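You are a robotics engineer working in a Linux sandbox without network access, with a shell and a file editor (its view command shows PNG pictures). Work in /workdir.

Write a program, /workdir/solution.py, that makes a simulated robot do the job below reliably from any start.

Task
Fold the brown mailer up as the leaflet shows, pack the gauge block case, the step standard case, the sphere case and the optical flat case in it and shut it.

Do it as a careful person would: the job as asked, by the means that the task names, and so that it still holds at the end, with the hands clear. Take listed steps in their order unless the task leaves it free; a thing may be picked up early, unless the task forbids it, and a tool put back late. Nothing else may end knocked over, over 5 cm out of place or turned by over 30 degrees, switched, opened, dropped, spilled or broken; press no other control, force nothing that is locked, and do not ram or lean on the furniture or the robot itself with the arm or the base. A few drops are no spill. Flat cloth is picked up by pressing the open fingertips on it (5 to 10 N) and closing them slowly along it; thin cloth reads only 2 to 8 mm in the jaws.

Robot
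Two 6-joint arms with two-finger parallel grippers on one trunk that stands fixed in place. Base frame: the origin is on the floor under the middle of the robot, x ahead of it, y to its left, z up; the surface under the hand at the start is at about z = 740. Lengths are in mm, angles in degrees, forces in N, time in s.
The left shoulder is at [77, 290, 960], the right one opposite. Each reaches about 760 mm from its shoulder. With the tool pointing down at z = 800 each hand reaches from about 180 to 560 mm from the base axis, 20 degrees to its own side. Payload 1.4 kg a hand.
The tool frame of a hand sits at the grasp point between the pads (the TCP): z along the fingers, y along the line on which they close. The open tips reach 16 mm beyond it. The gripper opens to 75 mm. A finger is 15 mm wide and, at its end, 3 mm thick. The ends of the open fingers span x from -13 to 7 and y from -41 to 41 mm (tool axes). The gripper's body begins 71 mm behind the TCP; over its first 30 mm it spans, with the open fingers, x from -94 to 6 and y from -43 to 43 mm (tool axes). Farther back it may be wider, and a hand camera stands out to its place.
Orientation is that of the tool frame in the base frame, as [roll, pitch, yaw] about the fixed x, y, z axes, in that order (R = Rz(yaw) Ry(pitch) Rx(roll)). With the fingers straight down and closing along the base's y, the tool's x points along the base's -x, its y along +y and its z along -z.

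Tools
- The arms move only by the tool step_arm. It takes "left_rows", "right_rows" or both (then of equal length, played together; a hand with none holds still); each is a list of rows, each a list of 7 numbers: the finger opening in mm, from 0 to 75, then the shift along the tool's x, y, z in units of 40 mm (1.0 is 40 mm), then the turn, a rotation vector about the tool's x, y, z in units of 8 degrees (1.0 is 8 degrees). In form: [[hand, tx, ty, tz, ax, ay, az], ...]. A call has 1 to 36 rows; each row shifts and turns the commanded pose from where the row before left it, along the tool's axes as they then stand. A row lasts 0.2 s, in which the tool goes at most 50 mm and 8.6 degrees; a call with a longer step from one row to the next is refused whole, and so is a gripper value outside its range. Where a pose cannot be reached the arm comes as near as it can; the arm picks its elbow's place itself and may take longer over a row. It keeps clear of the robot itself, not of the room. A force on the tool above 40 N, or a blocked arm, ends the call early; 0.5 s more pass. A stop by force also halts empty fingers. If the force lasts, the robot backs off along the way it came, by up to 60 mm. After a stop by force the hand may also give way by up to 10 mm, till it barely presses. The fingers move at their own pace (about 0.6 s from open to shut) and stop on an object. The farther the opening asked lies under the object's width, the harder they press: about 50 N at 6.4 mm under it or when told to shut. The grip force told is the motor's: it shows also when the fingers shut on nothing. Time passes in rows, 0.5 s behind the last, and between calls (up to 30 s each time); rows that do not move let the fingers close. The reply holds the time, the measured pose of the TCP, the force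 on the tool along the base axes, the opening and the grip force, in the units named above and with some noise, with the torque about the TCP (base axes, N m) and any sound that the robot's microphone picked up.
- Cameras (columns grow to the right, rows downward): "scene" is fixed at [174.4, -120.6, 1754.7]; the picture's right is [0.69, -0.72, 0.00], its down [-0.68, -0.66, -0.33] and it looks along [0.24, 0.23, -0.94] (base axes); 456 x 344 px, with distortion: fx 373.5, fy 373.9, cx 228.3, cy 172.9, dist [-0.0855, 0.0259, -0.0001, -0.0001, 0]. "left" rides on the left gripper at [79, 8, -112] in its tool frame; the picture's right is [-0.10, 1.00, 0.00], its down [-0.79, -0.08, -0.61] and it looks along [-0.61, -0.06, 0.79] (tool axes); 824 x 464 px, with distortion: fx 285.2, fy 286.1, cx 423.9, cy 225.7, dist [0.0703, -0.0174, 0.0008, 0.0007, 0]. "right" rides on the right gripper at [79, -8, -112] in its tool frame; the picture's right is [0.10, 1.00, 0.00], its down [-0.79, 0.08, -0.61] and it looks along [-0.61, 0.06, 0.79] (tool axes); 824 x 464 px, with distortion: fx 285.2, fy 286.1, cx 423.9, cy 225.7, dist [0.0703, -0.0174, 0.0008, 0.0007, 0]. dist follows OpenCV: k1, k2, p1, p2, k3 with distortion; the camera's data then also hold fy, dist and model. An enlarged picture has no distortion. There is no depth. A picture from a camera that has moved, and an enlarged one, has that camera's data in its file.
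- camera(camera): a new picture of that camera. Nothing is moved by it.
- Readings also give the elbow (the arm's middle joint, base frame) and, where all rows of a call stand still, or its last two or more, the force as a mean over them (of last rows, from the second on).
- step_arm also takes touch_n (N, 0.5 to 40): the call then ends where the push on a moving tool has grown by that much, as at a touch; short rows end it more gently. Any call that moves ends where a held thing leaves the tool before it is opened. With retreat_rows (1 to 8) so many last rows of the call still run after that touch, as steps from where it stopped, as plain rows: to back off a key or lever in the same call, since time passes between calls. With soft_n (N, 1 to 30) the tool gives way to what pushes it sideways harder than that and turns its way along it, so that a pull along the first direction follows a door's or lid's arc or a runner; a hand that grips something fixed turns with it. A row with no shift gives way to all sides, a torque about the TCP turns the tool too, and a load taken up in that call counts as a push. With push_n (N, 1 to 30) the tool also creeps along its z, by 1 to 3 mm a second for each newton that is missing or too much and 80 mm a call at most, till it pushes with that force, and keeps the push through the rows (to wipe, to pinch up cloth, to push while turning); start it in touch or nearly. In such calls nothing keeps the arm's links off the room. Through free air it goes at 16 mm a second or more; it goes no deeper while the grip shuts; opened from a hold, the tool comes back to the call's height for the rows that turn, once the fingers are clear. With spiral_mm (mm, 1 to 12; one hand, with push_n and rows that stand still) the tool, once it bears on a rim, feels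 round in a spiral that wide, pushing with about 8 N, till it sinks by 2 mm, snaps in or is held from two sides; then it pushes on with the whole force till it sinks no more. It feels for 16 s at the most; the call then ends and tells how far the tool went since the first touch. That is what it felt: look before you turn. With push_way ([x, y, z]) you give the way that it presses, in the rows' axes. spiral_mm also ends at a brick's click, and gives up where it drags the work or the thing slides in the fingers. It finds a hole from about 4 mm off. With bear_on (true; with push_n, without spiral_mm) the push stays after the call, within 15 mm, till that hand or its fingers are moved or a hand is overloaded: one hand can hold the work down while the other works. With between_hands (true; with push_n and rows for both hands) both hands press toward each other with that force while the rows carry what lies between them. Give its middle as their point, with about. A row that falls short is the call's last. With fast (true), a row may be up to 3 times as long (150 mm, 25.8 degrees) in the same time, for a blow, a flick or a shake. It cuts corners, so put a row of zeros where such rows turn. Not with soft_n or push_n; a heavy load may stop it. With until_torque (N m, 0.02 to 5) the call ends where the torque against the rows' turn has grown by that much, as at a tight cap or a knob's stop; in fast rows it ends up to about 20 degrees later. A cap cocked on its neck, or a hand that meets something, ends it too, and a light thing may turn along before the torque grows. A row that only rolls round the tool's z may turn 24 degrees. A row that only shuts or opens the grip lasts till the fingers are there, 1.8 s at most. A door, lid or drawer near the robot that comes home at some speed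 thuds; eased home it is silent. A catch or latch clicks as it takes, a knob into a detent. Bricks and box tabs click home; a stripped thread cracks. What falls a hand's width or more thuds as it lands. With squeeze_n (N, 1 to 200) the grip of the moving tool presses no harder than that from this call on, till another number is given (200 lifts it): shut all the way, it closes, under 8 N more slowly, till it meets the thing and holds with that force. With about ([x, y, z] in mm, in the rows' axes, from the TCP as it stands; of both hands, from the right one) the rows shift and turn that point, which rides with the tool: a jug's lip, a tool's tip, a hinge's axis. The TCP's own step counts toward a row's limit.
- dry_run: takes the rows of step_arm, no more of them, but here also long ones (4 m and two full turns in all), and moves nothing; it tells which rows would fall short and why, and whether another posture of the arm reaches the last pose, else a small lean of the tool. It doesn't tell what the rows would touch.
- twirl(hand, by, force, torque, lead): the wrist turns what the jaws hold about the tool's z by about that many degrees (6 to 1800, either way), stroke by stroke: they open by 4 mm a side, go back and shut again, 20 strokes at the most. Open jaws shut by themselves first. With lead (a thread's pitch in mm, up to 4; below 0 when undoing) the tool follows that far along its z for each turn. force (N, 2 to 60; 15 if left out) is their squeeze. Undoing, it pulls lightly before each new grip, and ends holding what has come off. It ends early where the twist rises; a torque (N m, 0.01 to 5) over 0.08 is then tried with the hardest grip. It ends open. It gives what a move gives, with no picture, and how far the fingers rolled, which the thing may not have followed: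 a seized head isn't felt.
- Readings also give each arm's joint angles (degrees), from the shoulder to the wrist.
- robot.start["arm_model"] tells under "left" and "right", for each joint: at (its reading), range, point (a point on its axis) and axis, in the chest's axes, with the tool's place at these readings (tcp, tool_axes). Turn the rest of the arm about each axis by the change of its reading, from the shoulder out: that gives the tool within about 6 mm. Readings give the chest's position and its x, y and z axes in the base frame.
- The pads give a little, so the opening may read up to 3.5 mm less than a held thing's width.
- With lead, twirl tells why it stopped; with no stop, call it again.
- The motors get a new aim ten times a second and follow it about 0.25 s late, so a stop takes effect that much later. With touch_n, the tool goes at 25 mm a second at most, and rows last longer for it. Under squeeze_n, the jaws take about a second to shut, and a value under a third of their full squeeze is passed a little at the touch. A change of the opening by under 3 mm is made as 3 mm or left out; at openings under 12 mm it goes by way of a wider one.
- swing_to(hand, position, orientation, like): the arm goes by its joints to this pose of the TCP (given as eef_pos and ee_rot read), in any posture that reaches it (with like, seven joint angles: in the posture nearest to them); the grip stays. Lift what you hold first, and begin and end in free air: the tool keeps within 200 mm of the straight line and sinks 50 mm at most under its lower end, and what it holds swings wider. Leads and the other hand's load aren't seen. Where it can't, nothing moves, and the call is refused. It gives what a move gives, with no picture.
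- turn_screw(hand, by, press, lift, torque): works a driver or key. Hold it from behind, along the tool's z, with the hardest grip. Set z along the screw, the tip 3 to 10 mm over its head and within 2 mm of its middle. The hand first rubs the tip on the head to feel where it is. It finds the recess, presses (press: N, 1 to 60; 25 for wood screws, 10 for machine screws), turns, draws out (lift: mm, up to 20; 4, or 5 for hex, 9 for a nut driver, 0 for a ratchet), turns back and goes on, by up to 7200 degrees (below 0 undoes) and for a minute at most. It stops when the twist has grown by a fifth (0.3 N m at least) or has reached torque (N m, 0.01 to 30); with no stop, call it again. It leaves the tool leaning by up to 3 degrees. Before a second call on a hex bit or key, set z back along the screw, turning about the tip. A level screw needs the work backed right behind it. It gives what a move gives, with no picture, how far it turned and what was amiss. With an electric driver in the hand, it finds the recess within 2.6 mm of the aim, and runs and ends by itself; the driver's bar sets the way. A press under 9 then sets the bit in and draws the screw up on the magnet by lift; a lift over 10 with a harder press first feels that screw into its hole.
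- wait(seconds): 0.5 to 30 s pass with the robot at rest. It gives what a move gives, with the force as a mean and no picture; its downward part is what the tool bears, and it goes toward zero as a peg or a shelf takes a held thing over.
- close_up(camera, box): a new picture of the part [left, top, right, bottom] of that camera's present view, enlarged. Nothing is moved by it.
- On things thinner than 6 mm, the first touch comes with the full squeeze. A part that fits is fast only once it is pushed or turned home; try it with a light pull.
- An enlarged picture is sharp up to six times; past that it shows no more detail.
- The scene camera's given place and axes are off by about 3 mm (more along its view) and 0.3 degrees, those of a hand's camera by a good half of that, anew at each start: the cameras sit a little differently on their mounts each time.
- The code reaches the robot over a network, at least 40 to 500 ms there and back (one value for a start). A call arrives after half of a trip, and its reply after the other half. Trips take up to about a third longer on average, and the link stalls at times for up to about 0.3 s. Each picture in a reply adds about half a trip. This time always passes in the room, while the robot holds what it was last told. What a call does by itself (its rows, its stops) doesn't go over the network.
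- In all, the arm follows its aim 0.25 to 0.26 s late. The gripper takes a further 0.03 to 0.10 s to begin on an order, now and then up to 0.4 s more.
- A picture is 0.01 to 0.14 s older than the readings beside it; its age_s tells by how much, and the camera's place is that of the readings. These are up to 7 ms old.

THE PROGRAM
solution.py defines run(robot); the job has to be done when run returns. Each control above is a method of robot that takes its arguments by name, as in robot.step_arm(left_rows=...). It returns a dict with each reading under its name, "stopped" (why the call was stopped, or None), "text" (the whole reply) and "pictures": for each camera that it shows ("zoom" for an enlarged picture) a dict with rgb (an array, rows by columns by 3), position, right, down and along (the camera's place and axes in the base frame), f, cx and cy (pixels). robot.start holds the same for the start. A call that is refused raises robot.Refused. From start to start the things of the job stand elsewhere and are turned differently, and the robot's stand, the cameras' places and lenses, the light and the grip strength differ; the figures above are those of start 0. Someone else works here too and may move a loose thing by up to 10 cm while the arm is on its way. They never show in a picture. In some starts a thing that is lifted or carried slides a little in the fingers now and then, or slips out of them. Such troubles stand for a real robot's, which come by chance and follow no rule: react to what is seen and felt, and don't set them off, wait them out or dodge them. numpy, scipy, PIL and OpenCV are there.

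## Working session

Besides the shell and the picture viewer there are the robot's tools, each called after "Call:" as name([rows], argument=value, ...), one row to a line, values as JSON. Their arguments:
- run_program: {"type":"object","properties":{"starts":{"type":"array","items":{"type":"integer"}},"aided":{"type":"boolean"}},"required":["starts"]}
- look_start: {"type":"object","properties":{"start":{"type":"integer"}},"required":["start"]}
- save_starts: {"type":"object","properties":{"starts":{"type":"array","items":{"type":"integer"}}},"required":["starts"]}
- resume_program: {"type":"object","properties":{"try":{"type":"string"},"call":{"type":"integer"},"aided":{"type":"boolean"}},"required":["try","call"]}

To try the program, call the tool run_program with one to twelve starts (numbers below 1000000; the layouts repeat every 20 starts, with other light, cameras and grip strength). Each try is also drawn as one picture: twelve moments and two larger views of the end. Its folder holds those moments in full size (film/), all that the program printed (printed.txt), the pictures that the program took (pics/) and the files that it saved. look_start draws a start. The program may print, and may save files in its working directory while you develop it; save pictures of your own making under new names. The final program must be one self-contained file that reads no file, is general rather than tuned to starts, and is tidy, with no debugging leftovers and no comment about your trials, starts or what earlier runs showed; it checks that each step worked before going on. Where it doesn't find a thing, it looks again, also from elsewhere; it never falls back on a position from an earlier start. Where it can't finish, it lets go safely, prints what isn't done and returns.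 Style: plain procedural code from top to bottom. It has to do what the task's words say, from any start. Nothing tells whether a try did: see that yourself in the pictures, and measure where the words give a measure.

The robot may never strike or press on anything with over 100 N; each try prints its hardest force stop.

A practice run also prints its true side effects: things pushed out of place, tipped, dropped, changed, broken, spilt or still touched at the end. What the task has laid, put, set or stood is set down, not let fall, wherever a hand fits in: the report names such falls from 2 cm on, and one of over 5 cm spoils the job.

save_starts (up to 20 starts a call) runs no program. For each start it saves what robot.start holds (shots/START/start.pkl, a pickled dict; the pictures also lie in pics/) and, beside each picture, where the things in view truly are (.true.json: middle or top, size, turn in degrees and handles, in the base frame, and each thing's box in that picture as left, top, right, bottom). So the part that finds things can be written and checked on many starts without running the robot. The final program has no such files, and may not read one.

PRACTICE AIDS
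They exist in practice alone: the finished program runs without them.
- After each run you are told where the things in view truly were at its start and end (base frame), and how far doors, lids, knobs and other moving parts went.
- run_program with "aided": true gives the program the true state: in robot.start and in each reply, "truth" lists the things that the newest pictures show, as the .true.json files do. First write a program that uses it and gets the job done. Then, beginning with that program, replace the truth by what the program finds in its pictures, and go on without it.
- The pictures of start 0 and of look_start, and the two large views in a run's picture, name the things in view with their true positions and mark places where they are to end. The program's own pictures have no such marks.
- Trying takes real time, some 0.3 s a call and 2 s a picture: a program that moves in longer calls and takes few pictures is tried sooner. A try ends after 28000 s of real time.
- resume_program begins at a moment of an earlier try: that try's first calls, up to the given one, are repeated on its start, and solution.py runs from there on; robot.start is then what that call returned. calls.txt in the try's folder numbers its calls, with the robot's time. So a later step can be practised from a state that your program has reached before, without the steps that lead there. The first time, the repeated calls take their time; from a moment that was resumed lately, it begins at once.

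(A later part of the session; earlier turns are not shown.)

```bash
cd /workdir; cat dev/p5.py dev/p7.py dev/dbg.py
```

```text
# ---------------------------------------------------------------- the map of the table

def cells_within(points):
    mask = np.zeros(MAP_X.shape, np.uint8)
    fill_hull(mask, (np.asarray(points)[:, 1::-1] - (MAP_Y[0, 0], MAP_X[0, 0])) / CELL)
    return mask


def grown(mask, by):
    return cv2.dilate(mask, cv2.getStructuringElement(cv2.MORPH_ELLIPSE, (2 * int(by / CELL) + 1,) * 2))


def case_cells(name):
    return cells_within(carry(job.cases[name], case_corners(name)))


def mailer_cells(M):
    points = placed(frames_of(M, job.angles), OUTLINE, OUTLINE_OWNER)
    return np.max([cells_within(points[OUTLINE_OWNER == k]) for k in range(len(NAMES))], 0)


def best_spot(views, name):
    """The pose of a case that the views bear out best, or None."""
    found = [(T, fit) for view in views for T, fit in spot_case(view, name)
             if fit > 0.6 and all(apart(T, wrong)[0] > 20 for wrong in job.mistaken.get(name, []))]
    support = [sum(fit - 0.55 for other, fit in found if apart(other, T)[0] < 15) + own / 2 for T, own in found]
    return found[np.argmax(support)][0] if found and max(support) > 0.48 else None


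def view_table():
    """Looks the table over from both sides: finds the cases, and maps where it is bare and where other things stand."""
    views = []
    for hand in HANDS:
        job.arms[hand].grip = 0
    for x, y, pitch in ((290, 240, -3), (400, 350, 10), (470, 190, 15)):
        move({hand: [pose([x, SIGN[hand] * y, 985], attitude(0, pitch))] * 2 for hand in HANDS}, step=40)
        views += [look(hand) for hand in HANDS]
    job.cases = {name: T for name in CASES if name not in job.packed and (T := best_spot(views, name)) is not None}
    bare = np.any([bare_table(view) for view in views], 0).astype(np.uint8)
    bare = cv2.morphologyEx(bare, cv2.MORPH_OPEN, np.ones((3, 3)))
    top = cells_within(np.c_[MAP_X[bare > 0], MAP_Y[bare > 0]])
    job.free = top & (bare | grown(np.max([mailer_cells(job.M), *map(case_cells, job.cases)], 0), 20))
    things = cv2.morphologyEx(top & ~job.free & 1, cv2.MORPH_OPEN, np.ones((5, 5)))
    job.clearance = cv2.distanceTransform(1 - things, cv2.DIST_L2, 5) * CELL


def find_case(name):
    """Looks for a case all over the table, if need be from other places."""
    view_table()
    for x, y, yaw in ((330, 400, -40), (460, 220, 0), (330, 120, 30), (260, 330, -90)):
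        for hand in HANDS:
            if name not in job.cases:
                move({hand: [pose([x, SIGN[hand] * y, 990], attitude(SIGN[hand] * yaw, 10))] * 2}, step=40)
                T = best_spot([look(hand)], name)
                move({hand: parked(hand)}, step=40)
                if T is not None:
                    job.cases[name] = T
    if name not in job.cases:
        raise Unfinished(f'the {name} was not found')


# ---------------------------------------------------------------- handling the cases

HAND_RIM = np.array([(x, s * y, z) for s in (1, 0, -1) for x, y, z in
                     ((0, 42, 16), (-50, 50, -35), (-94, 54, -62), (-44, 54, -62), (6, 54, -62), (50, 12, -118), (98, 22, -105))])


def turn_about_up(yaw):
    return pose((0, 0, 0), turn(UP, yaw))


def grip_on_case(yaw, pitch):
    """The tool's pose in a case's frame."""
    return turn_about_up(yaw) @ tool_at((2 - pitch / 5, 0, 6), attitude(0, pitch), HEEL)


def width_across(name, yaw):
    return CASE_WIDTH if yaw % 180 else CASES[name].length


def finger_room(name, T, yaw):
    """How far the open fingertips stay from the other cases."""
    spread = min(width_across(name, yaw) + 18, 75) / 2 + 4
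    tips = carry(T @ turn_about_up(yaw), [(x, y, 0) for x in (-20, 0, 15) for y in (-spread, spread)])
    gaps = [np.linalg.norm(np.maximum(np.abs(carry(invert(place), tips)[:, :2]) - case_corners(other)[-1, :2], 0), axis=1).min()
            for other, place in job.cases.items() if other != name]
    return min(gaps, default=100)


def hand_room(T):
    """How far the low parts of a hand stay from the other things on the table and from the standing parts of the mailer."""
    points = carry(T, HAND_RIM)
    cells = (points[points[:, 2] < TABLE + 110, 1::-1] - (MAP_Y[0, 0], MAP_X[0, 0])) / CELL
    card = placed(frames_of(job.M, job.angles), OUTLINE, OUTLINE_OWNER)
    gaps = np.linalg.norm(card[card[:, 2] > TABLE + 20, None, :2] - points[:, :2], axis=2)
    return min(sample(job.clearance, cells[None]).min(), gaps.min(initial=100))


def strain(name, place, hand, yaw, pitch):
    """How badly a grip suits a case at a place: zero where the arm reaches it easily and the hand is clear of all."""
    T = place @ grip_on_case(yaw, pitch)
    reach = min(ease(hand, T), ease(hand, shifted(T, 100 * UP)))
    return (max(18 - reach, 0) + max(-3 * reach, 0) + 3 * max(6 - finger_room(name, place, yaw), 0)
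            + max(25 - hand_room(T), 0))


def pick_case(name, hand, yaw, pitch):
    """Takes a case after a last look at it. Gives the tool's pose in the case's frame, or None if it was not there."""
    arm, width, grip, start = job.arms[hand], width_across(name, yaw), grip_on_case(yaw, pitch), job.cases[name]
    arm.grip = 75
    high = shifted(start @ grip, 170 * UP)
    move({hand: [high, *[shifted(start @ grip, 90 * UP)] * 2]}, step=40)
    T, fit = fit_case(look(hand), name, lambda x: moved(start, x), [(0, 0, 0), (0, 0, 25), (0, 0, -25)], (4, 4, 8))
    if fit > 0.6 and apart(T, start)[0] < 25 and apart(T, start)[1] < 40:
        job.cases[name] = T
        arm.grip = min(width + 18, 75)
        move({hand: [shifted(T @ grip, height * UP) for height in (45, 25)]})
        settle(hand)
        move({hand: [T @ grip] * 2}, step=6)
        settle(hand, within=2)
        set_grip(hand, 0, squeeze_n=35)
        if width - 5 < job.reply[hand + '_opening'] < width + 3:
            return invert(T) @ where(hand)
        set_grip(hand, min(width + 18, 75), squeeze_n=200)
    else:
        job.mistaken[name] = [*job.mistaken.get(name, [])[-1:], start]
    move({hand: high})
    return None


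def holds_case(hand):
    return job.reply[hand + '_opening'] > CASE_WIDTH - 6


def put_case(name, hand, grip, goal, height):
    """Carries a case at a height to the goal and sets it down. Tells whether it stayed in the fingers all the way."""
    arm, width = job.arms[hand], job.reply[hand + '_opening']
    there = goal @ grip
    for stop in (shifted(arm.aim, height * UP), [shifted(there, height * UP)] * 2):
        if not (move({hand: stop}, step=20) and holds_case(hand)):
            set_grip(hand, 75, squeeze_n=200)
            lift(hand, by=max(0, TABLE + 170 - arm.aim[2, 3]))
            return False
    view, now = look(hand), where(hand)
    T, fit = fit_case(view, name, lambda x: nudge(now, np.array([x[0], 0, x[1], 0, 0, 0])) @ invert(grip), [(0, 0)], (3, 3))
    if fit > 0.5:
        there = goal @ invert(T) @ now
    move({hand: shifted(there, min(height, 70) * UP)})
    settle(hand)
    move({hand: shifted(there, 10 * UP)}, step=10)
    settle(hand, within=1.5)
    move({hand: [there, (there, -3 * UP, TIP), (there, -3 * UP, TIP)]}, step=4)
    held = holds_case(hand)
    move({hand: (there, -1.5 * UP, TIP)})
    set_grip(hand, min(width + 9, 75), squeeze_n=200)
    move({hand: shifted(there, 30 * UP)}, step=10)
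    move({hand: shifted(there, 130 * UP)})
    job.cases[name] = goal
    return held


# ---------------------------------------------------------------- making room

def sliding_area():
    """The cells that the mailer and the hand on it pass over on the way to the first work place."""
    return grown(np.max([mailer_cells(blend(job.M, BACK_WALL_PLACE, s)) for s in np.linspace(0, 1.1, 8)], 0), 20)


def folding_area():
    """The cells that the mailer covers while it is folded, and those that the hands come low over."""
    parts = [cells_within(carry(BOX_PLACE, [(u, v, 0) for u in us for v in (-half, half)]))
             for us, half in (((-200, 120), 350), ((-200, 400), 180))]
    return np.max([*parts, grown(mailer_cells(FRONT_WALL_PLACE), 20)], 0)


def packing_grips(name):
    case = CASES[name]
    return [(case.hand, yaw, case.pitch) for yaw in ((0, 90, 180, 270) if case.length == CASE_WIDTH else (0, 180))]


def free_places(name, area):
    """The places outside the area that have room for a case and the fingers, the handiest first."""
    case, free = CASES[name], job.free.copy()
    for other in job.cases:
        if other != name:
            free &= 1 - grown(case_cells(other), 5)
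    size = np.array([CASE_WIDTH, case.length]) / 2
    fits = [cv2.erode(mask, np.ones(2 * np.ceil((size + margin) / CELL).astype(int) + 1, np.uint8), borderValue=0)
            for mask, margin in ((free, (5, 15)), (1 - area, (0, 0)))]
    places = np.c_[MAP_X[fits[0] & fits[1] > 0], MAP_Y[fits[0] & fits[1] > 0]]
    handy, picked = np.array([530, SIGN[case.hand] * 200]), []
    for place in places[np.argsort(np.linalg.norm((places - handy) * (1.5, 1), axis=1))]:
        if len(picked) < 25 and all(np.abs(place - other).max() > 12 for other in picked):
            picked.append(place)
    return [on_table(*place, 0) for place in picked]


def plan_move(name, area):
    """How to move a case out of an area: the strain, the grip and the goal. At the goal it can be taken for packing."""
    grips = [(hand, yaw, pitch) for hand in HANDS for yaw in (0, 90, 180, 270) for pitch in (0, 12, 25, 38)
             if SIGN[hand] * job.cases[name][1, 3] > -80]
    picks = sorted((strain(name, job.cases[name], *grip) + 2 * bool(grip[1] % 180), grip) for grip in grips)[:6]
    best = (np.inf, None, None)
    for rank, goal in enumerate(free_places(name, area)):
        cost = rank / 5 + strain(name, goal, *packing_grips(name)[0])
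        for effort, (hand, yaw, pitch) in picks:
            for turned in {-yaw, -yaw + 90, -yaw - 90} if yaw % 180 else {-yaw}:
                if cost + effort < best[0] and (turned % 180 == 0 or CASES[name].length == CASE_WIDTH):
                    place = goal @ turn_about_up(turned)
                    total = cost + effort + strain(name, place, hand, yaw, pitch)
                    if total < best[0]:
                        best = (total, (hand, yaw, pitch), place)
    return best


def move_case(name, areas):
    """Takes a case out of the first of the areas, or where that is too hard, out of the next."""
    for _ in range(5):
        if name not in job.cases:
            find_case(name)
        plans = [plan_move(name, area) for area in areas]
        _, (effort, grip, goal) = min(enumerate(plans), key=lambda plan: plan[1][0] + 12 * plan[0])
        if effort > 60:
            raise Unfinished(f'there is no room for the {name} to wait')
        held = pick_case(name, *grip)
        if held is not None and put_case(name, grip[0], held, goal, 36):
            return
        find_case(name)
    raise Unfinished(f'the {name} could not be moved aside')


def lies_in(name, area):
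    if name not in job.cases:
        find_case(name)
    return (case_cells(name) & area).any()


def clear_the_way():
    """Moves the cases that lie where the mailer has to slide."""
    view_table()
    area = sliding_area()
    for name in CASES:
        if lies_in(name, area):
            move_case(name, [area | folding_area(), area])
    survey()


def make_room():
    """Moves the cases out of the way of the folding, to where they can be taken for packing."""
    view_table()
    area = folding_area() | grown(mailer_cells(job.M), 10)
    for name in CASES:
        if lies_in(name, area) or min(strain(name, job.cases[name], *grip) for grip in packing_grips(name)) > 5:
            move_case(name, [area])
    survey()


# ---------------------------------------------------------------- packing

def seat_of(name):
    return job.M @ pose((CASES[name].u, CASES[name].v, THICK))


def pack_case(name):
    for _ in range(6):
        if name not in job.cases:
            find_case(name)
        effort, grip = min((strain(name, job.cases[name], *grip), grip) for grip in packing_grips(name))
        if effort > 15:
            move_case(name, [grown(mailer_cells(job.M), 90)])
            continue
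        held = pick_case(name, *grip)
        if held is not None and put_case(name, grip[0], held, seat_of(name) @ turn_about_up(-grip[1]), 80):
            T, fit = fit_case(look(grip[0]), name, lambda x: moved(seat_of(name), x), [(0, 0, 0)], (4, 4, 8))
            job.packed[name] = invert(job.M) @ T
            del job.cases[name]
            survey()
            return
        find_case(name)
    raise Unfinished(f'the {name} could not be packed')


# ---------------------------------------------------------------- the job

def begin(robot):
    job.robot, job.reply = robot, robot.start
    job.arms = {hand: make_arm(robot.start, hand) for hand in HANDS}
    job.angles, job.tints, job.cases, job.packed, job.mistaken, job.heard = {}, {}, {}, {}, {}, ''


STEPS = [
    ('finding the mailer', find_blank),
    ('bringing the mailer into reach', lambda: (clear_the_way(), bring_to(BACK_WALL_PLACE), find_blank(known=True))),
    ('making room', make_room),
    ('the back wall', lambda: raise_wall('back', BACK_WALL_PLACE)),
    ('the front wall', lambda: raise_wall('front', FRONT_WALL_PLACE)),
    ('the ears', fold_ears),
    ('the right side wall', lambda: fold_side('right')),
    ('the left side wall', lambda: fold_side('left')),
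    *[('packing the ' + name, lambda name=name: pack_case(name)) for name in CASES],
    ('the wings and the tuck flap', fold_lid_flaps),
    ('shutting the lid', shut_mailer)]


# ================= development helpers
import pickle, base64, time, zlib, sys, traceback
np.set_printoptions(precision=1, suppress=True, linewidth=200)
SHORT={'front wall':'front','back wall':'back','outer wall':'outer','inner wall':'inner','wall top':'top','lid wing':'wing','tuck flap':'tuck','lid flap':'tuck'}
LOGF=[]; LOG=[]; AIMS=[]
def log(*a):
    if not LOGF: LOGF.append(open('log.txt','w'))
    print(*a,file=LOGF[0]); LOGF[0].flush()
def truth():
    out={}
    for t in job.reply.get('truth',[]):
        n=t['name'].replace('brown mailer ','')
        for a,b in SHORT.items(): n=n.replace(a,b)
        out[n]=t
    return out
def abbr(k): return k if ' ' not in k else k[0].upper()+''.join(w[:2] if i<len(k.split())-2 else w[:3] for i,w in enumerate(k.split()[1:]))
SEEN={}
def changes():
    out=[]
    for k,v in sorted(truth().items()):
        if 'now' in v: val=np.array([v['now']]); txt='%s=%.0f'%(abbr(k),v['now'])
        elif 'centre' in v and (k=='brown mailer' or k.endswith('case')):
            val=np.r_[v['centre'],v['yaw'],v.get('tilt',0)]; txt='%s(%d,%d,%d,%d%s)'%('M' if k[0]=='b' else k[:2],*v['centre'][:2],v['centre'][2]-740,(v['yaw']+270)%360-180,' t%d'%v['tilt'] if v.get('tilt') else '')
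        else: continue
        if np.abs(val-SEEN.get(k,0*val)).max()>1.4: SEEN[k]=val; out.append(txt)
    return ' '.join(out)
def save():
    pickle.dump((job.robot.count,{k:v for k,v in vars(job).items() if k not in ('robot','reply')}),open('ck_%d.pkl'%job.robot.count,'wb'))
def caller():
    f=sys._getframe(2)
    while f.f_code.co_name in ('go','swing','pinch','<lambda>'): f=f.f_back
    return f.f_code.co_name
def fmt(v): return '('+','.join('%.0f'%x for x in v)+')'
def status(hand):
    arm=job.arms[hand]; pt=arm.load[3:] if arm.load[3:].any() else TIP; M=getattr(job,'M',np.eye(4))
    T=invert(M)@where(hand); A=invert(M)@arm.aim
    return '%s%s e%s F%s o%.1f'%(hand[0],fmt(carry(T,pt)),fmt(carry(T,pt)-carry(A,pt)),fmt(-M[:3,:3].T@job.reply[hand+'_force']),job.reply[hand+'_opening'])
_move=move
def move(ways,*a,**k):
    r=_move(ways,*a,**k); c=caller()
    if c not in ('settle','calibrate'): log('#%d'%job.robot.count,c,*[status(h) for h in ways],changes())
    return r
_set_grip=set_grip
def set_grip(hand,*a,**k):
    r=_set_grip(hand,*a,**k); log('#%d'%job.robot.count,caller(),'grip',hand[0],job.reply[hand+'_opening'],changes()); return r
_command_for=command_for
def command_for(arm,T,load):
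    AIMS.append((job.robot.count,getattr(job,'tag',''),arm is job.arms['left'],T,arm.grip)); return _command_for(arm,T,load)
_look=look
def look(camera):
    v=_look(camera)
    LOG.append(dict(count=job.robot.count,camera=camera,position=list(v.picture['position']),C=v.C,truth=truth(),tag=caller(),M=getattr(job,'M',None),angles=dict(job.angles),opening=job.reply.get(camera+'_opening'),tints=dict(job.tints),cases=dict(job.cases)))
    return v
def xyz(M): return '(%.1f,%.1f,%.1f)'%(M[0,3],M[1,3],vector_of(M[:3,:3])[2])
_fit_mailer=fit_mailer
def fit_mailer(views,loose):
    t0=time.time(); _fit_mailer(views,loose); t=truth(); m=t.get('brown mailer')
    log('#%d'%job.robot.count,'FIT',xyz(job.M),'true'+fmt((*m['centre'][:2],m['yaw']+90)) if m else '','dis %.3f'%disagreement(views),
        *['%s=%.0f~%.0f%s'%(abbr(k),a,job.doubt[k],'[%.0f]'%t[k]['now'] if k in t else '') for k,a in job.angles.items()],'%.1fs'%(time.time()-t0))
_survey=survey
def survey(*a,**k):
    _survey(*a,**k); save()
_glance=glance
def glance(hand):
    M=job.M; r=_glance(hand); log('#%d'%job.robot.count,'GLANCE',xyz(invert(M)@job.M),r); return r
_fit_errors=fit_errors
def fit_errors(arm):
    r=_fit_errors(arm)
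    if len(r)>1: log('CALIB',r,'e',arm.errors[:18],'seat',arm.seat[:2,3])
    return r
_fit_case=fit_case
def fit_case(view,name,*a):
    T,q=_fit_case(view,name,*a); t=truth().get(name)
    if caller()!='spot_case': log('#%d'%job.robot.count,'CASE',name[:6],caller(),T[:3,3],'%.0f tilt %.0f q %.2f'%(vector_of(T[:3,:3])[2],np.degrees(np.arccos(min(1,T[2,2]))),q),t and (t['centre'],t['yaw']+90,t['tilt']))
    return T,q
class Counting:
    def __init__(s,robot,count=0): s.robot=robot; s.start=robot.start; s.Refused=robot.Refused; s.count=count
    def __getattr__(s,name):
        f=getattr(s.robot,name)
        def g(**k):
            s.count+=1; r=f(**k)
            if 'truth' in r and hasattr(job,'reply'): job.reply['truth']=r['truth']
            if r.get('stopped') and 'as was asked' not in r['stopped']: print(' STOPPED',s.count,r['stopped'][:110]); log('STOPPED',s.count,r['stopped'][:200])
            for key in r if not r.get('stopped') else ():
                if not ('joints allow' in key or 'times; it has' in key or 'mean force' in key or key in ('taken','stops so far','t','stopped','text','pictures','truth','chest position','chest axes') or key.split('_')[-1] in ('pos','rot','force','torque','opening','joint angles','elbow')): log('NOTE',s.count,key,':',str(r[key])[:200])
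            return r
        return g
def restore(robot):
    count,state=pickle.loads(zlib.decompress(base64.b64decode(globals()['STATE'])))
    vars(job).update(state); job.robot=Counting(robot,count); job.reply=robot.start
def steps(first=0,last=99):
    done=[]
    try:
        for k,(name,step) in list(enumerate(STEPS))[first:last+1]:
            job.tag=name; log('=====',k,name,'call',job.robot.count); done.append('%d@%d'%(k,job.robot.count)); step(); save()
        print('DONE',*done)
    except Unfinished as e: print('FAILED',job.robot.count,e,*done)
    except Exception: print('CRASH',job.robot.count,traceback.format_exc()[-700:],*done)
    pickle.dump(LOG,open('views.pkl','wb')); pickle.dump(AIMS,open('aims.pkl','wb'))
```

```bash
cd /workdir; cat dev/p6.py dev/p3.py; cat dev/replay.py; cat dev/t2.py; cat dev/all.py dev/mk.sh
```

```text
# ---------------------------------------------------------------- shutting

def grip_wall(hand):
    """Holds the box by one of its side walls."""
    def spot(w, force=None):
        return at(hand, (-27, 85, w), 0, 35, 0, HEEL, force)

    job.arms[hand].grip = 36
    move({hand: [spot(130), spot(75), spot(42)]})
    set_grip(hand, 0, squeeze_n=200)
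    move({hand: spot(42, (0, 0, -12))}, step=12)


def let_go_wall(hand):
    move({hand: job.arms[hand].aim})
    set_grip(hand, 36)
    lift(hand)


def behind_wing(hand, wing, push=True):
    """The stop at which the fingertips bear on the outer face of a wing of the lid."""
    frame = panel_frames({'back': 89, 'lid': 10 * cs(wing)[0] * push, 'left wing': wing})['left wing']
    yaw = np.interp(wing, (0, 45, 90, 155), (-100, -85, -65, -35))
    return at(hand, carry(frame, (158, 113, -3)), yaw, 57, 0, TIP, frame[:3, 2] * (1.8 + wing / 150) if push else None)


def fold_wing(hand, most):
    arm, side = job.arms[hand], job.M[:3, 1] * SIGN[hand]
    arm.grip, first = 0, behind_wing(hand, -25, False)
    move({hand: [ready(hand), shifted(first, 60 * side + 30 * UP), first]})
    move({hand: [behind_wing(hand, wing) for wing in (0, 22, 45, 67, 90, 110, 125, most - 12, most - 12)]}, step=15)
    bias = arm.bias
    settle(hand, within=1.5)
    move({hand: [behind_wing(hand, most)] * 2}, step=6)
    job.robot.wait(seconds=10)
    arm.bias = bias
    move({hand: [behind_wing(hand, wing, wing > 120) for wing in (130, 110, 90, 60)]}, step=20)
    move({hand: shifted(arm.aim, 50 * side + 40 * UP)})
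    job.angles[hand + ' wing'] = 0.58 * most + 3


def on_lid(hand, lid, tuck, panel, place, roll, finger, force=None, v=0):
    """The stop at which a fingertip is at a place of the lid or the tuck flap: the back finger (1) or the front one (-1)."""
    frame = panel_frames({'back': 89, 'lid': lid, 'tuck': tuck})[panel]
    return at(hand, carry(frame, (place[0], v, place[1])), -90, 45, roll, (5, finger * job.arms[hand].grip / 2, 16), force)


def crease_tuck(hand):
    spot = lambda lid, tuck, along=245: on_lid(hand, lid, tuck, 'tuck', (along, 1.5), lid + tuck, 0, v=40)
    job.arms[hand].grip = 50
    move({hand: [spot(0, 0, 310), spot(0, 0)]})
    set_grip(hand, 0)
    move({hand: [spot(-tuck / 12, tuck) for tuck in (20, 40, 60, 90, 90)]}, step=12)
    job.robot.wait(seconds=3)
    move({hand: [spot(-tuck / 12, tuck) for tuck in (60, 45)]}, step=12)
    set_grip(hand, 40)
    move({hand: spot(-5, 45, 300)})


def on_tuck(hand, lid, tuck, roll, moments, along=249.5, off=0):
    """The stop at which the front fingertip bears on the tuck flap, with these moments on the lid's crease and its own."""
    frames = panel_frames({'back': 89, 'lid': lid, 'tuck': tuck})
    place = carry(frames['tuck'], (along, 0, 0))
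    levers = [place - carry(frames[name], (*PANELS[name][1], THICK / 2)) for name in ('lid', 'tuck')]
    back, up = np.linalg.solve([(-w, u) for u, _, w in levers], moments)
    return on_lid(hand, lid, tuck, 'tuck', (along, -off), roll, -1, np.array([back, 0, up]), -20)


def hold_rim(hand):
    job.arms[hand].grip = 0
    spot = lambda w, force=None: at(hand, (-20, 84, w), 0, 25, -32, HEEL, force)
    move({hand: [spot(130), spot(80), spot(68)]})
    settle(hand)
    move({hand: [spot(61.5, (0, 0, -f)) for f in (0, 2)]}, step=3)
    move({hand: spot(61.5, (0, 0, -16))}, step=12)


def shut_lid(hand, most):
    arm = job.arms[hand]
    def go(*stops, step=8, **options):
        move({hand: list(stops)}, step=step, **options)
    arm.grip = 0
    first = on_tuck(hand, 0, 35, 55, (0, 0), 258, 8)[0]
    go(pose(first[:3, 3] + 40 * UP, first[:3, :3]), first, step=30)
    go(*[on_tuck(hand, 0, *s, 256, 3) for s in ((50, 55, (0, 50)), (70, 55, (0, 100)), (90, 50, (0, 130)))])
    go(*[on_tuck(hand, -3, *s, 256, 3) for s in ((110, 45, (0, 140)), (most, 45, (0, 140)))])
    settle(hand)
    job.robot.wait(seconds=3)
    go(*[on_tuck(hand, 0, *s, 256, 3) for s in ((90, 40, (0, 30)), (50, 20, (0, 0)))], step=15)
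    arm.grip = 55
    rest = 0.58 * most - 4
    moments = lambda lid, tuck: (140 * np.clip(lid / 24, 0, 1), 140 * np.clip((tuck - rest + 14) / (most - rest + 14), 0, 1))
    state = lambda lid, tuck, roll: on_tuck(hand, lid, tuck, roll, moments(lid, tuck))
    go(state(0, rest - 20, 0), step=15)
    go(state(0, 85, -5), state(5, 105, -10))
    arm.grip = 48
    go(state(35, 110, 8), state(50, 112, 22))
    settle(hand)
    arm.grip = 43
    go(state(62, 112, 32), state(70, 106, 39))
    top = lambda lid, roll, force: on_lid(hand, lid, 0, 'lid', (189, 0), roll, 1, np.array([0, 0, -force]), -20)
    go(top(72, 35, 2), top(74, 0, 2.5))
    go(top(90, 0, 3))
    go(top(90, 0, 8))
    job.robot.wait(seconds=10)
    go(top(90, 0, 0), top(80, 0, 0), top(50, 0, 0))


def fold_lid_flaps():
    for hand in HANDS:
        grip_wall(OTHER[hand])
        fold_wing(hand, 150)
        if hand == 'right':
            move({hand: ready(hand)}, step=40)
            crease_tuck(hand)
            job.angles['tuck'] = 45
        let_go_wall(OTHER[hand])
        survey(hand + ' wing', 'lid', 'tuck')


def shut_mailer():
    hold_rim('right')
    move({'left': ready('left')}, step=40)
    shut_lid('left', 125)
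    lift(*HANDS)
    job.angles.update(lid=90, tuck=88)
    survey('lid')
    if angle_of('lid') < 85:
        raise Unfinished('the lid is not shut')


# ---------------------------------------------------------------- finding the cases

CASE_WIDTH = 36.0
CASES = {   # in the order of packing: the size, the hand that packs it, its place in the mailer and the tool's pitch there
    'step standard case': SimpleNamespace(length=50.0, height=18.0, hand='left', u=25, v=29, pitch=40),
    'sphere case': SimpleNamespace(length=36.0, height=24.0, hand='right', u=25, v=-34, pitch=40),
    'gauge block case': SimpleNamespace(length=58.0, height=20.0, hand='left', u=-17, v=28, pitch=20),
    'optical flat case': SimpleNamespace(length=42.0, height=18.0, hand='right', u=-17, v=-37, pitch=20)}
CELL = 5.0
MAP_X, MAP_Y = np.meshgrid(np.arange(100, 850, CELL), np.arange(-700, 700, CELL), indexing='ij')


def case_corners(name):
    """The frame of a case lies under its middle, with y along its length."""
    case = CASES[name]
    return np.array([(x * CASE_WIDTH / 2, y * case.length / 2, z) for z in (0, case.height) for x in (-1, 1) for y in (-1, 1)])


def case_colours(view, name):
    """Where a view shows the colour of a case, and where it shows the white of a label."""
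    warm, green, light = view.warm, view.green, view.light
    white = (warm > 0.09) & (warm < 0.47) & (np.abs(green) < 0.15) & (light > 0.25)
    own = {'gauge block case': (green < -0.15) & (warm > -0.2), 'step standard case': (warm < -0.38) & (green < 0.25),
           'sphere case': green > 0.2 - 0.1 * np.minimum(warm, 0), 'optical flat case': white}[name]
    return own & (light > 0.1), white


def fit_case(view, name, pose_at, starts, steps):
    """Lays a case's outline on its colour, from each of the starts. Gives its pose and how well it fits, up to 1."""
    own, white = case_colours(view, name)
    corners, inward = case_corners(name), invert(view.C)
    middle = carry(inward @ pose_at(starts[0]), corners.mean(0))
    zoom, centre = middle[2] / view.picture['f'] * 1.4, to_pixels(view.picture, middle)
    grid = (np.stack(np.meshgrid(np.arange(200), np.arange(200)), -1) - 100) / zoom + centre
    inside = ((grid > 0) & (grid < own.shape[::-1])).all(-1)
    own, white, other, ground = [sample(mask.astype(np.float32), grid) * inside for mask in (
        own, white, ~own & ~white & (view.light > 0), view.card | (view.warm < 0.09) & (np.abs(view.green) < 0.14) & (view.light > 0.3))]

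    def cover(x, points):
        mask = np.zeros((200, 200), np.uint8)
        fill_hull(mask, (to_pixels(view.picture, carry(inward @ pose_at(x), points)) - centre) * zoom + 100)
        return mask

    evidence, label = own - other, corners[4:] * (0.55, 0.55, 1)
    x, _ = max((climb(lambda x: cv2.mean(evidence * cover(x, corners) + (white - 1) * cover(x, label))[0], x, steps, 4)
                for x in starts), key=lambda found: found[1])
    body = cover(x, corners)
    around = cv2.dilate(body, np.ones((17, 17), np.uint8)) - cv2.dilate(body, np.ones((5, 5), np.uint8))
    filled = cv2.morphologyEx(np.maximum(own, white), cv2.MORPH_CLOSE, np.ones((7, 7), np.uint8))
    light = sample(view.light, grid)
    ink, paper = np.percentile(light[cover(x, label) > 0], (10, 80)) if cover(x, label).any() and around.any() else (0, 0)
    if paper == 0:
        return pose_at(x), 0
    return pose_at(x), min(cv2.mean(filled, body)[0], cv2.mean(own, body)[0] / 0.4, cv2.mean(white, cover(x, label))[0] ** 2,
                           cv2.mean(ground, around)[0] + 0.3, 1 - cv2.mean(own, around)[0], 4.5 * (1 - ink / paper),
                           paper / max(np.percentile(light[around > 0], 70), 0.1) - 0.42)


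def spot_case(view, name):
    """The poses at which a view may show a case, each with how well it fits."""
    own = cv2.morphologyEx(case_colours(view, name)[0].astype(np.uint8), cv2.MORPH_OPEN, np.ones((3, 3), np.uint8))
    _, _, stats, centres = cv2.connectedComponentsWithStats(cv2.morphologyEx(own, cv2.MORPH_CLOSE, np.ones((5, 5), np.uint8)))
    found, picture = [], view.picture
    lens = np.array([[picture['f'], 0, picture['cx']], [0, picture['fy'], picture['cy']], [0, 0, 1]])
    for area, centre in zip(stats[1:, 4], centres[1:]):
        ray = view.C[:3, :3] @ np.r_[cv2.undistortPoints(centre[None], lens, np.array(picture['dist'], float)).ravel(), 1]
        depth = (TABLE + CASES[name].height / 2 - view.C[2, 3]) / min(ray[2], -0.01)
        x, y, _ = view.C[:3, 3] + depth * ray
        if 150 < x < 800 and abs(y) < 600 and unit(ray)[2] < -0.5 and 400 < area * (depth / picture['f']) ** 2 < 6000:
            found.append(fit_case(view, name, lambda p: on_table(*p), [(x, y, yaw) for yaw in (0, 45, 90, 135)], (4, 4, 12)))
    return found


def bare_table(view):
    """The cells of the map that a view shows as bare table top."""
    X = carry(invert(view.C), np.stack([MAP_X, MAP_Y, np.full_like(MAP_X, TABLE)], -1))
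    pixels = to_pixels(view.picture, X)
    contrast = cv2.morphologyEx(np.log(view.light + 0.05), cv2.MORPH_GRADIENT, np.ones((5, 5)))
    table = (view.warm > -0.2) & (view.warm < 0.08) & (np.abs(view.green) < 0.08) & (view.light > 0.55) & (contrast < 0.12)
    inside = (np.hypot(X[..., 0], X[..., 1]) < 1.7 * X[..., 2]) & ((pixels > 0) & (pixels < table.shape[::-1])).all(-1)
    return inside & (sample(table.astype(np.float32), pixels) > 0.5)
# replay.py RUN first last "angles dict" : clearances of the planned poses
import sys; sys.path.insert(0,'/workdir/dev')
from off import *
import re
G=load(*['p%d'%i for i in range(1,8)],'geo'); globals().update(G)
def replay(run,first,last,ang,every=2,pic=None):
    d=sorted(glob.glob('/workdir/runs/%s*'%run))[0]
    cks=sorted(int(re.findall(r'ck_(\d+)',f)[0]) for f in glob.glob(d+'/ck_*.pkl'))
    vars(job).update(pickle.load(open(d+'/ck_%d.pkl'%max(c for c in cks if c<first),'rb'))[1])
    A=[a for a in pickle.load(open(d+'/aims.pkl','rb')) if first-1<=a[0]<last]
    ang={**job.angles,**ang}; ims=[]
    for k,(c,tag,left,T,grip) in enumerate(A[::every]):
        h='left' if left else 'right'
        r=examine({h:T},ang,{h:grip},tag='%d %s'%(c+1,carry(invert(job.M)@T,TIP).round()))
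        if pic and k in pic: ims.append(draw(r,ang))
    if ims: cv2.imwrite('/workdir/pics/t.png',np.vstack(ims))
if __name__=='__main__':
    replay(sys.argv[1],int(sys.argv[2]),int(sys.argv[3]),eval(sys.argv[4]),int(sys.argv[5]) if len(sys.argv)>5 else 2,eval(sys.argv[6]) if len(sys.argv)>6 else None)
import sys; sys.path.insert(0,'/workdir/dev')
from replay import *
offline(390,0,0); print(job.arms['left'].limits.T)
def poses(wall):
    low,swung=((0,1),54) if wall=='back' else ((30,-1),62); P=[]
    T=on_ear(wall,0,52,*low); P+=[beside(T,45,5),T]+[on_ear(wall,a,52,*low) for a in (30,swung)]
    for rest in (22,32):
        T=on_ear(wall,rest,35,28,1); P+=[beside(T,38,0),T]
    P+=[on_ear(wall,a,np.interp(a,(25,90,150),(35,0,-14)),28,1) for a in (45,70,110,143)]
    P+=[beside(on_ear(wall,92,0,28,1),40,8)]
    return P
for wall,grid in (('front',[(x,y,yaw) for x in (410,430,450) for y in (-35,-65) for yaw in (-12,0,12)]),('back',[(x,y,yaw) for x in (340,360) for y in (-17,-45) for yaw in (-8,0,8)])):
  for g in grid:
    job.M=on_table(*g); print(wall,g,np.array([ease('left',T) for T in poses(wall)]).round().astype(int))
def run(robot):
    begin(Counting(robot)); steps()
#!/bin/bash
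# mk.sh [-c checkpoint.pkl] files...
cd /workdir
CK=""
if [ "$1" = "-c" ]; then CK=$2; shift 2; fi
cat "$@" > solution.py
if [ -n "$CK" ]; then python3 -c "
import base64,zlib,sys
print('STATE=%r'%base64.b64encode(zlib.compress(open('$CK','rb').read())))" >> solution.py; fi
python3 -m py_compile solution.py
```

```bash
cd /workdir; for s in 0 9 14; do echo "--- $s"; sed -n '/===== 6/,$p' runs/066_start$s/log.txt | cut -c1-200; done
```

```text
--- 0
===== 6 the right side wall call 366
#367 hold l(-15,35,13) e(-1,2,-1) F(-0,-0,0) o0.0 
#369 hold l(-14,32,3) e(0,-1,0) F(0,0,-2) o0.0 
#370 hold l(-14,31,5) e(-0,-2,2) F(-1,-3,-20) o0.0 
#371 pry r(-5,-180,52) e(1,-1,-0) F(0,-0,-1) o75.0 
#372 GLANCE (0.5,1.2,-0.2) True
#373 pry r(-4,-178,18) e(1,-1,0) F(2,-0,-2) o75.0 
#376 pry r(-9,-214,2) e(-1,-0,2) F(0,0,-6) o74.8 
#377 pry r(-12,-180,53) e(-4,-30,-5) F(0,6,-5) o75.0 Rinn=29 Rtop=29
#379 crease_side r(-15,-214,9) e(-3,1,-3) F(1,-1,-1) o75.0 M(405,-5,1,-1) Rinn=12 Rtop=12
#380 crease_side r(-25,-160,69) e(-3,-1,-3) F(2,1,0) o44.0 Rinn=19 Rout=28 Rtop=20
#381 crease_side r(-24,-134,36) e(-2,-7,-5) F(1,2,-2) o44.0 Rout=17
#382 crease_side r(-23,-132,38) e(-1,-5,-3) F(-1,4,-1) o2.6 Rinn=2 Rout=39 Rtop=16
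#383 crease_side r(-23,-101,57) e(-1,-3,1) F(2,2,-2) o2.6 Rout=77 Rtop=12
#385 crease_side r(-21,-143,21) e(1,0,-0) F(-1,-0,-2) o3.1 Rout=18 Rtop=80
#386 crease_side r(-21,-145,7) e(1,1,3) F(-0,0,-6) o2.2 Rout=3 Rtop=105
#388 crease_side r(-21,-135,113) e(-3,-0,-2) F(-0,0,1) o25.3 Rinn=10 Rtop=61
#389 roll_side r(-20,-90,76) e(-2,0,-2) F(-0,1,-0) o55.2 Rinn=13 Rout=50 Rtop=83
#390 roll_side r(-20,-115,39) e(-2,1,-1) F(1,2,-2) o50.4 Rout=58 Rtop=87
#391 roll_side r(-20,-99,44) e(-2,1,-2) F(1,1,1) o42.5 Rout=79 Rtop=75
#392 roll_side r(-20,-90,45) e(-2,-0,-1) F(3,4,-4) o35.4 Rbaear=96 Rfrear=97 Rinn=11 Rout=91 Rtop=68
#393 roll_side r(-18,-90,40) e(-0,0,3) F(2,4,-6) o30.8 Rbaear=102 Rfrear=104 Rinn=23 Rtop=78
STOPPED 394 stopped in row 3 (right hand): the held thing left the tool; the commanded pose is now the measured one
#394 roll_side r(-13,-79,47) e(0,0,0) F(-0,0,-1) o27.5 Rbaear=95 Rfrear=94 Rinn=48
STOPPED 395 stopped in row 2 (right hand): the held thing left the tool; the commanded pose is now the measured one
#395 roll_side r(-9,-75,48) e(0,0,0) F(-0,-0,1) o24.2 M(409,1,2,-1) Rbaear=92 Rfrear=91 Rinn=53 Rout=89 Rtop=80
#396 lock_side r(-1,-67,45) e(17,17,30) F(4,2,-13) o11.7 M(421,13,1,-1) Rbaear=89 Rfrear=89 Rinn=85 Rtop=83
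#397 lock_side r(-1,-67,44) e(17,17,29) F(3,1,-6) o11.7 
#398 lock_side r(-0,-67,45) e(18,17,30) F(3,1,-17) o11.7 
#399 lock_side r(0,-69,45) e(18,16,30) F(2,2,-15) o12.1 
#400 lock_side r(-0,-69,33) e(18,16,18) F(2,1,-22) o14.7 
#401 lock_side r(2,-67,34) e(20,17,19) F(0,-2,-5) o14.5 Rinn=86
#402 lock_side r(2,-68,34) e(20,17,19) F(-1,0,-7) o13.6 Rinn=88 Rtop=80
#403 lock_side r(2,-68,34) e(20,17,19) F(0,1,-2) o12.3 Rinn=96 Rtop=76
#404 lock_side r(2,-68,34) e(20,17,19) F(1,1,-7) o11.7 Rinn=98 Rtop=74
#405 lock_side r(2,-68,34) e(20,17,19) F(1,-0,-7) o12.1 
#406 lock_side r(-0,-72,28) e(18,13,13) F(1,-1,-23) o12.3 
#407 lock_side r(2,-68,31) e(20,17,16) F(1,-2,-5) o12.1 Rinn=100
#408 lock_side r(2,-68,31) e(20,16,16) F(1,0,-6) o10.8 Rinn=104 Rtop=71
#409 lock_side r(1,-68,31) e(19,17,16) F(-1,-0,0) o10.1 Rinn=106
#410 lock_side r(1,-70,31) e(19,15,16) F(-0,-0,-4) o9.9 
#411 lock_side r(1,-70,31) e(19,15,16) F(-0,-1,-5) o10.1 
#412 lock_side r(-1,-74,27) e(17,11,12) F(1,-1,-26) o10.1 
#413 lock_side r(1,-70,30) e(19,15,15) F(1,-0,-5) o9.9 Rinn=107 Rtop=70
#414 lock_side grip r 29.9 M(419,7,1,-1)
#415 lift r(-23,-90,109) e(-5,-5,-6) F(0,0,1) o29.9 M(416,0,1,0)
#416 lift l(-8,32,101) e(-1,2,-5) F(0,-0,1) o0.0 
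--- 9
===== 6 the right side wall call 462
#463 hold l(-14,33,14) e(0,-0,-0) F(-0,0,0) o0.0 
#464 hold l(-14,33,2) e(0,0,-1) F(-1,1,-2) o0.0 
#465 hold l(-15,32,3) e(-1,-1,-0) F(2,-4,-21) o0.0 
#466 pry r(-7,-179,53) e(-2,0,0) F(-0,1,0) o74.5 
#467 GLANCE (-0.8,0.0,-0.2) True
#468 pry r(-5,-177,18) e(0,0,1) F(1,-0,-1) o74.5 
#469 pry r(-10,-214,-1) e(-2,0,-1) F(0,-0,-3) o74.5 
#470 pry r(-11,-172,56) e(-3,-22,-2) F(1,5,-6) o74.9 Rinn=26 Rtop=41
#472 crease_side r(-14,-214,11) e(-2,1,-1) F(1,1,-0) o74.5 Rinn=10 Rtop=19
#473 crease_side r(-22,-159,72) e(0,-0,-1) F(-2,1,2) o43.7 Rinn=18 Rout=24 Rtop=32
#474 crease_side r(-19,-137,36) e(3,-10,-5) F(0,2,-2) o43.7 Rinn=16 Rout=13 Rtop=29
#475 crease_side r(-20,-136,36) e(2,-9,-4) F(1,3,-1) o17.5 Rinn=12 Rout=28 Rtop=27
#476 crease_side r(-17,-135,116) e(1,-0,1) F(-0,1,-0) o24.7 Rinn=11 Rtop=20
--- 14
===== 6 the right side wall call 521
#522 hold l(-15,32,15) e(-1,-1,1) F(-0,-1,-1) o0.0 
#523 hold l(-15,33,3) e(-1,-0,0) F(-1,-0,-2) o0.0 
#524 hold l(-17,30,2) e(-3,-3,-1) F(-0,-3,-18) o0.0 
#525 pry r(-4,-182,53) e(2,-2,0) F(-1,-0,0) o74.6 
#526 GLANCE (0.4,2.0,-0.2) True
#527 pry r(-4,-178,18) e(2,-0,1) F(1,-1,-0) o74.6 
#531 pry r(-10,-212,1) e(-2,2,1) F(-0,-1,-4) o74.4 
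#532 pry r(-25,-153,46) e(-17,-3,-12) F(1,-0,-1) o74.6 Rtop=3
#534 crease_side r(-14,-214,12) e(-2,1,0) F(1,0,-0) o74.6 
#535 crease_side r(-21,-155,77) e(1,4,5) F(1,0,0) o43.7 
#536 crease_side r(-24,-127,41) e(-2,-0,0) F(-0,1,-0) o43.7 
#537 crease_side r(-24,-122,44) e(-2,5,3) F(-1,1,-1) o0.0 
#538 crease_side r(-19,-134,116) e(-1,1,1) F(2,1,0) o25.0 
```

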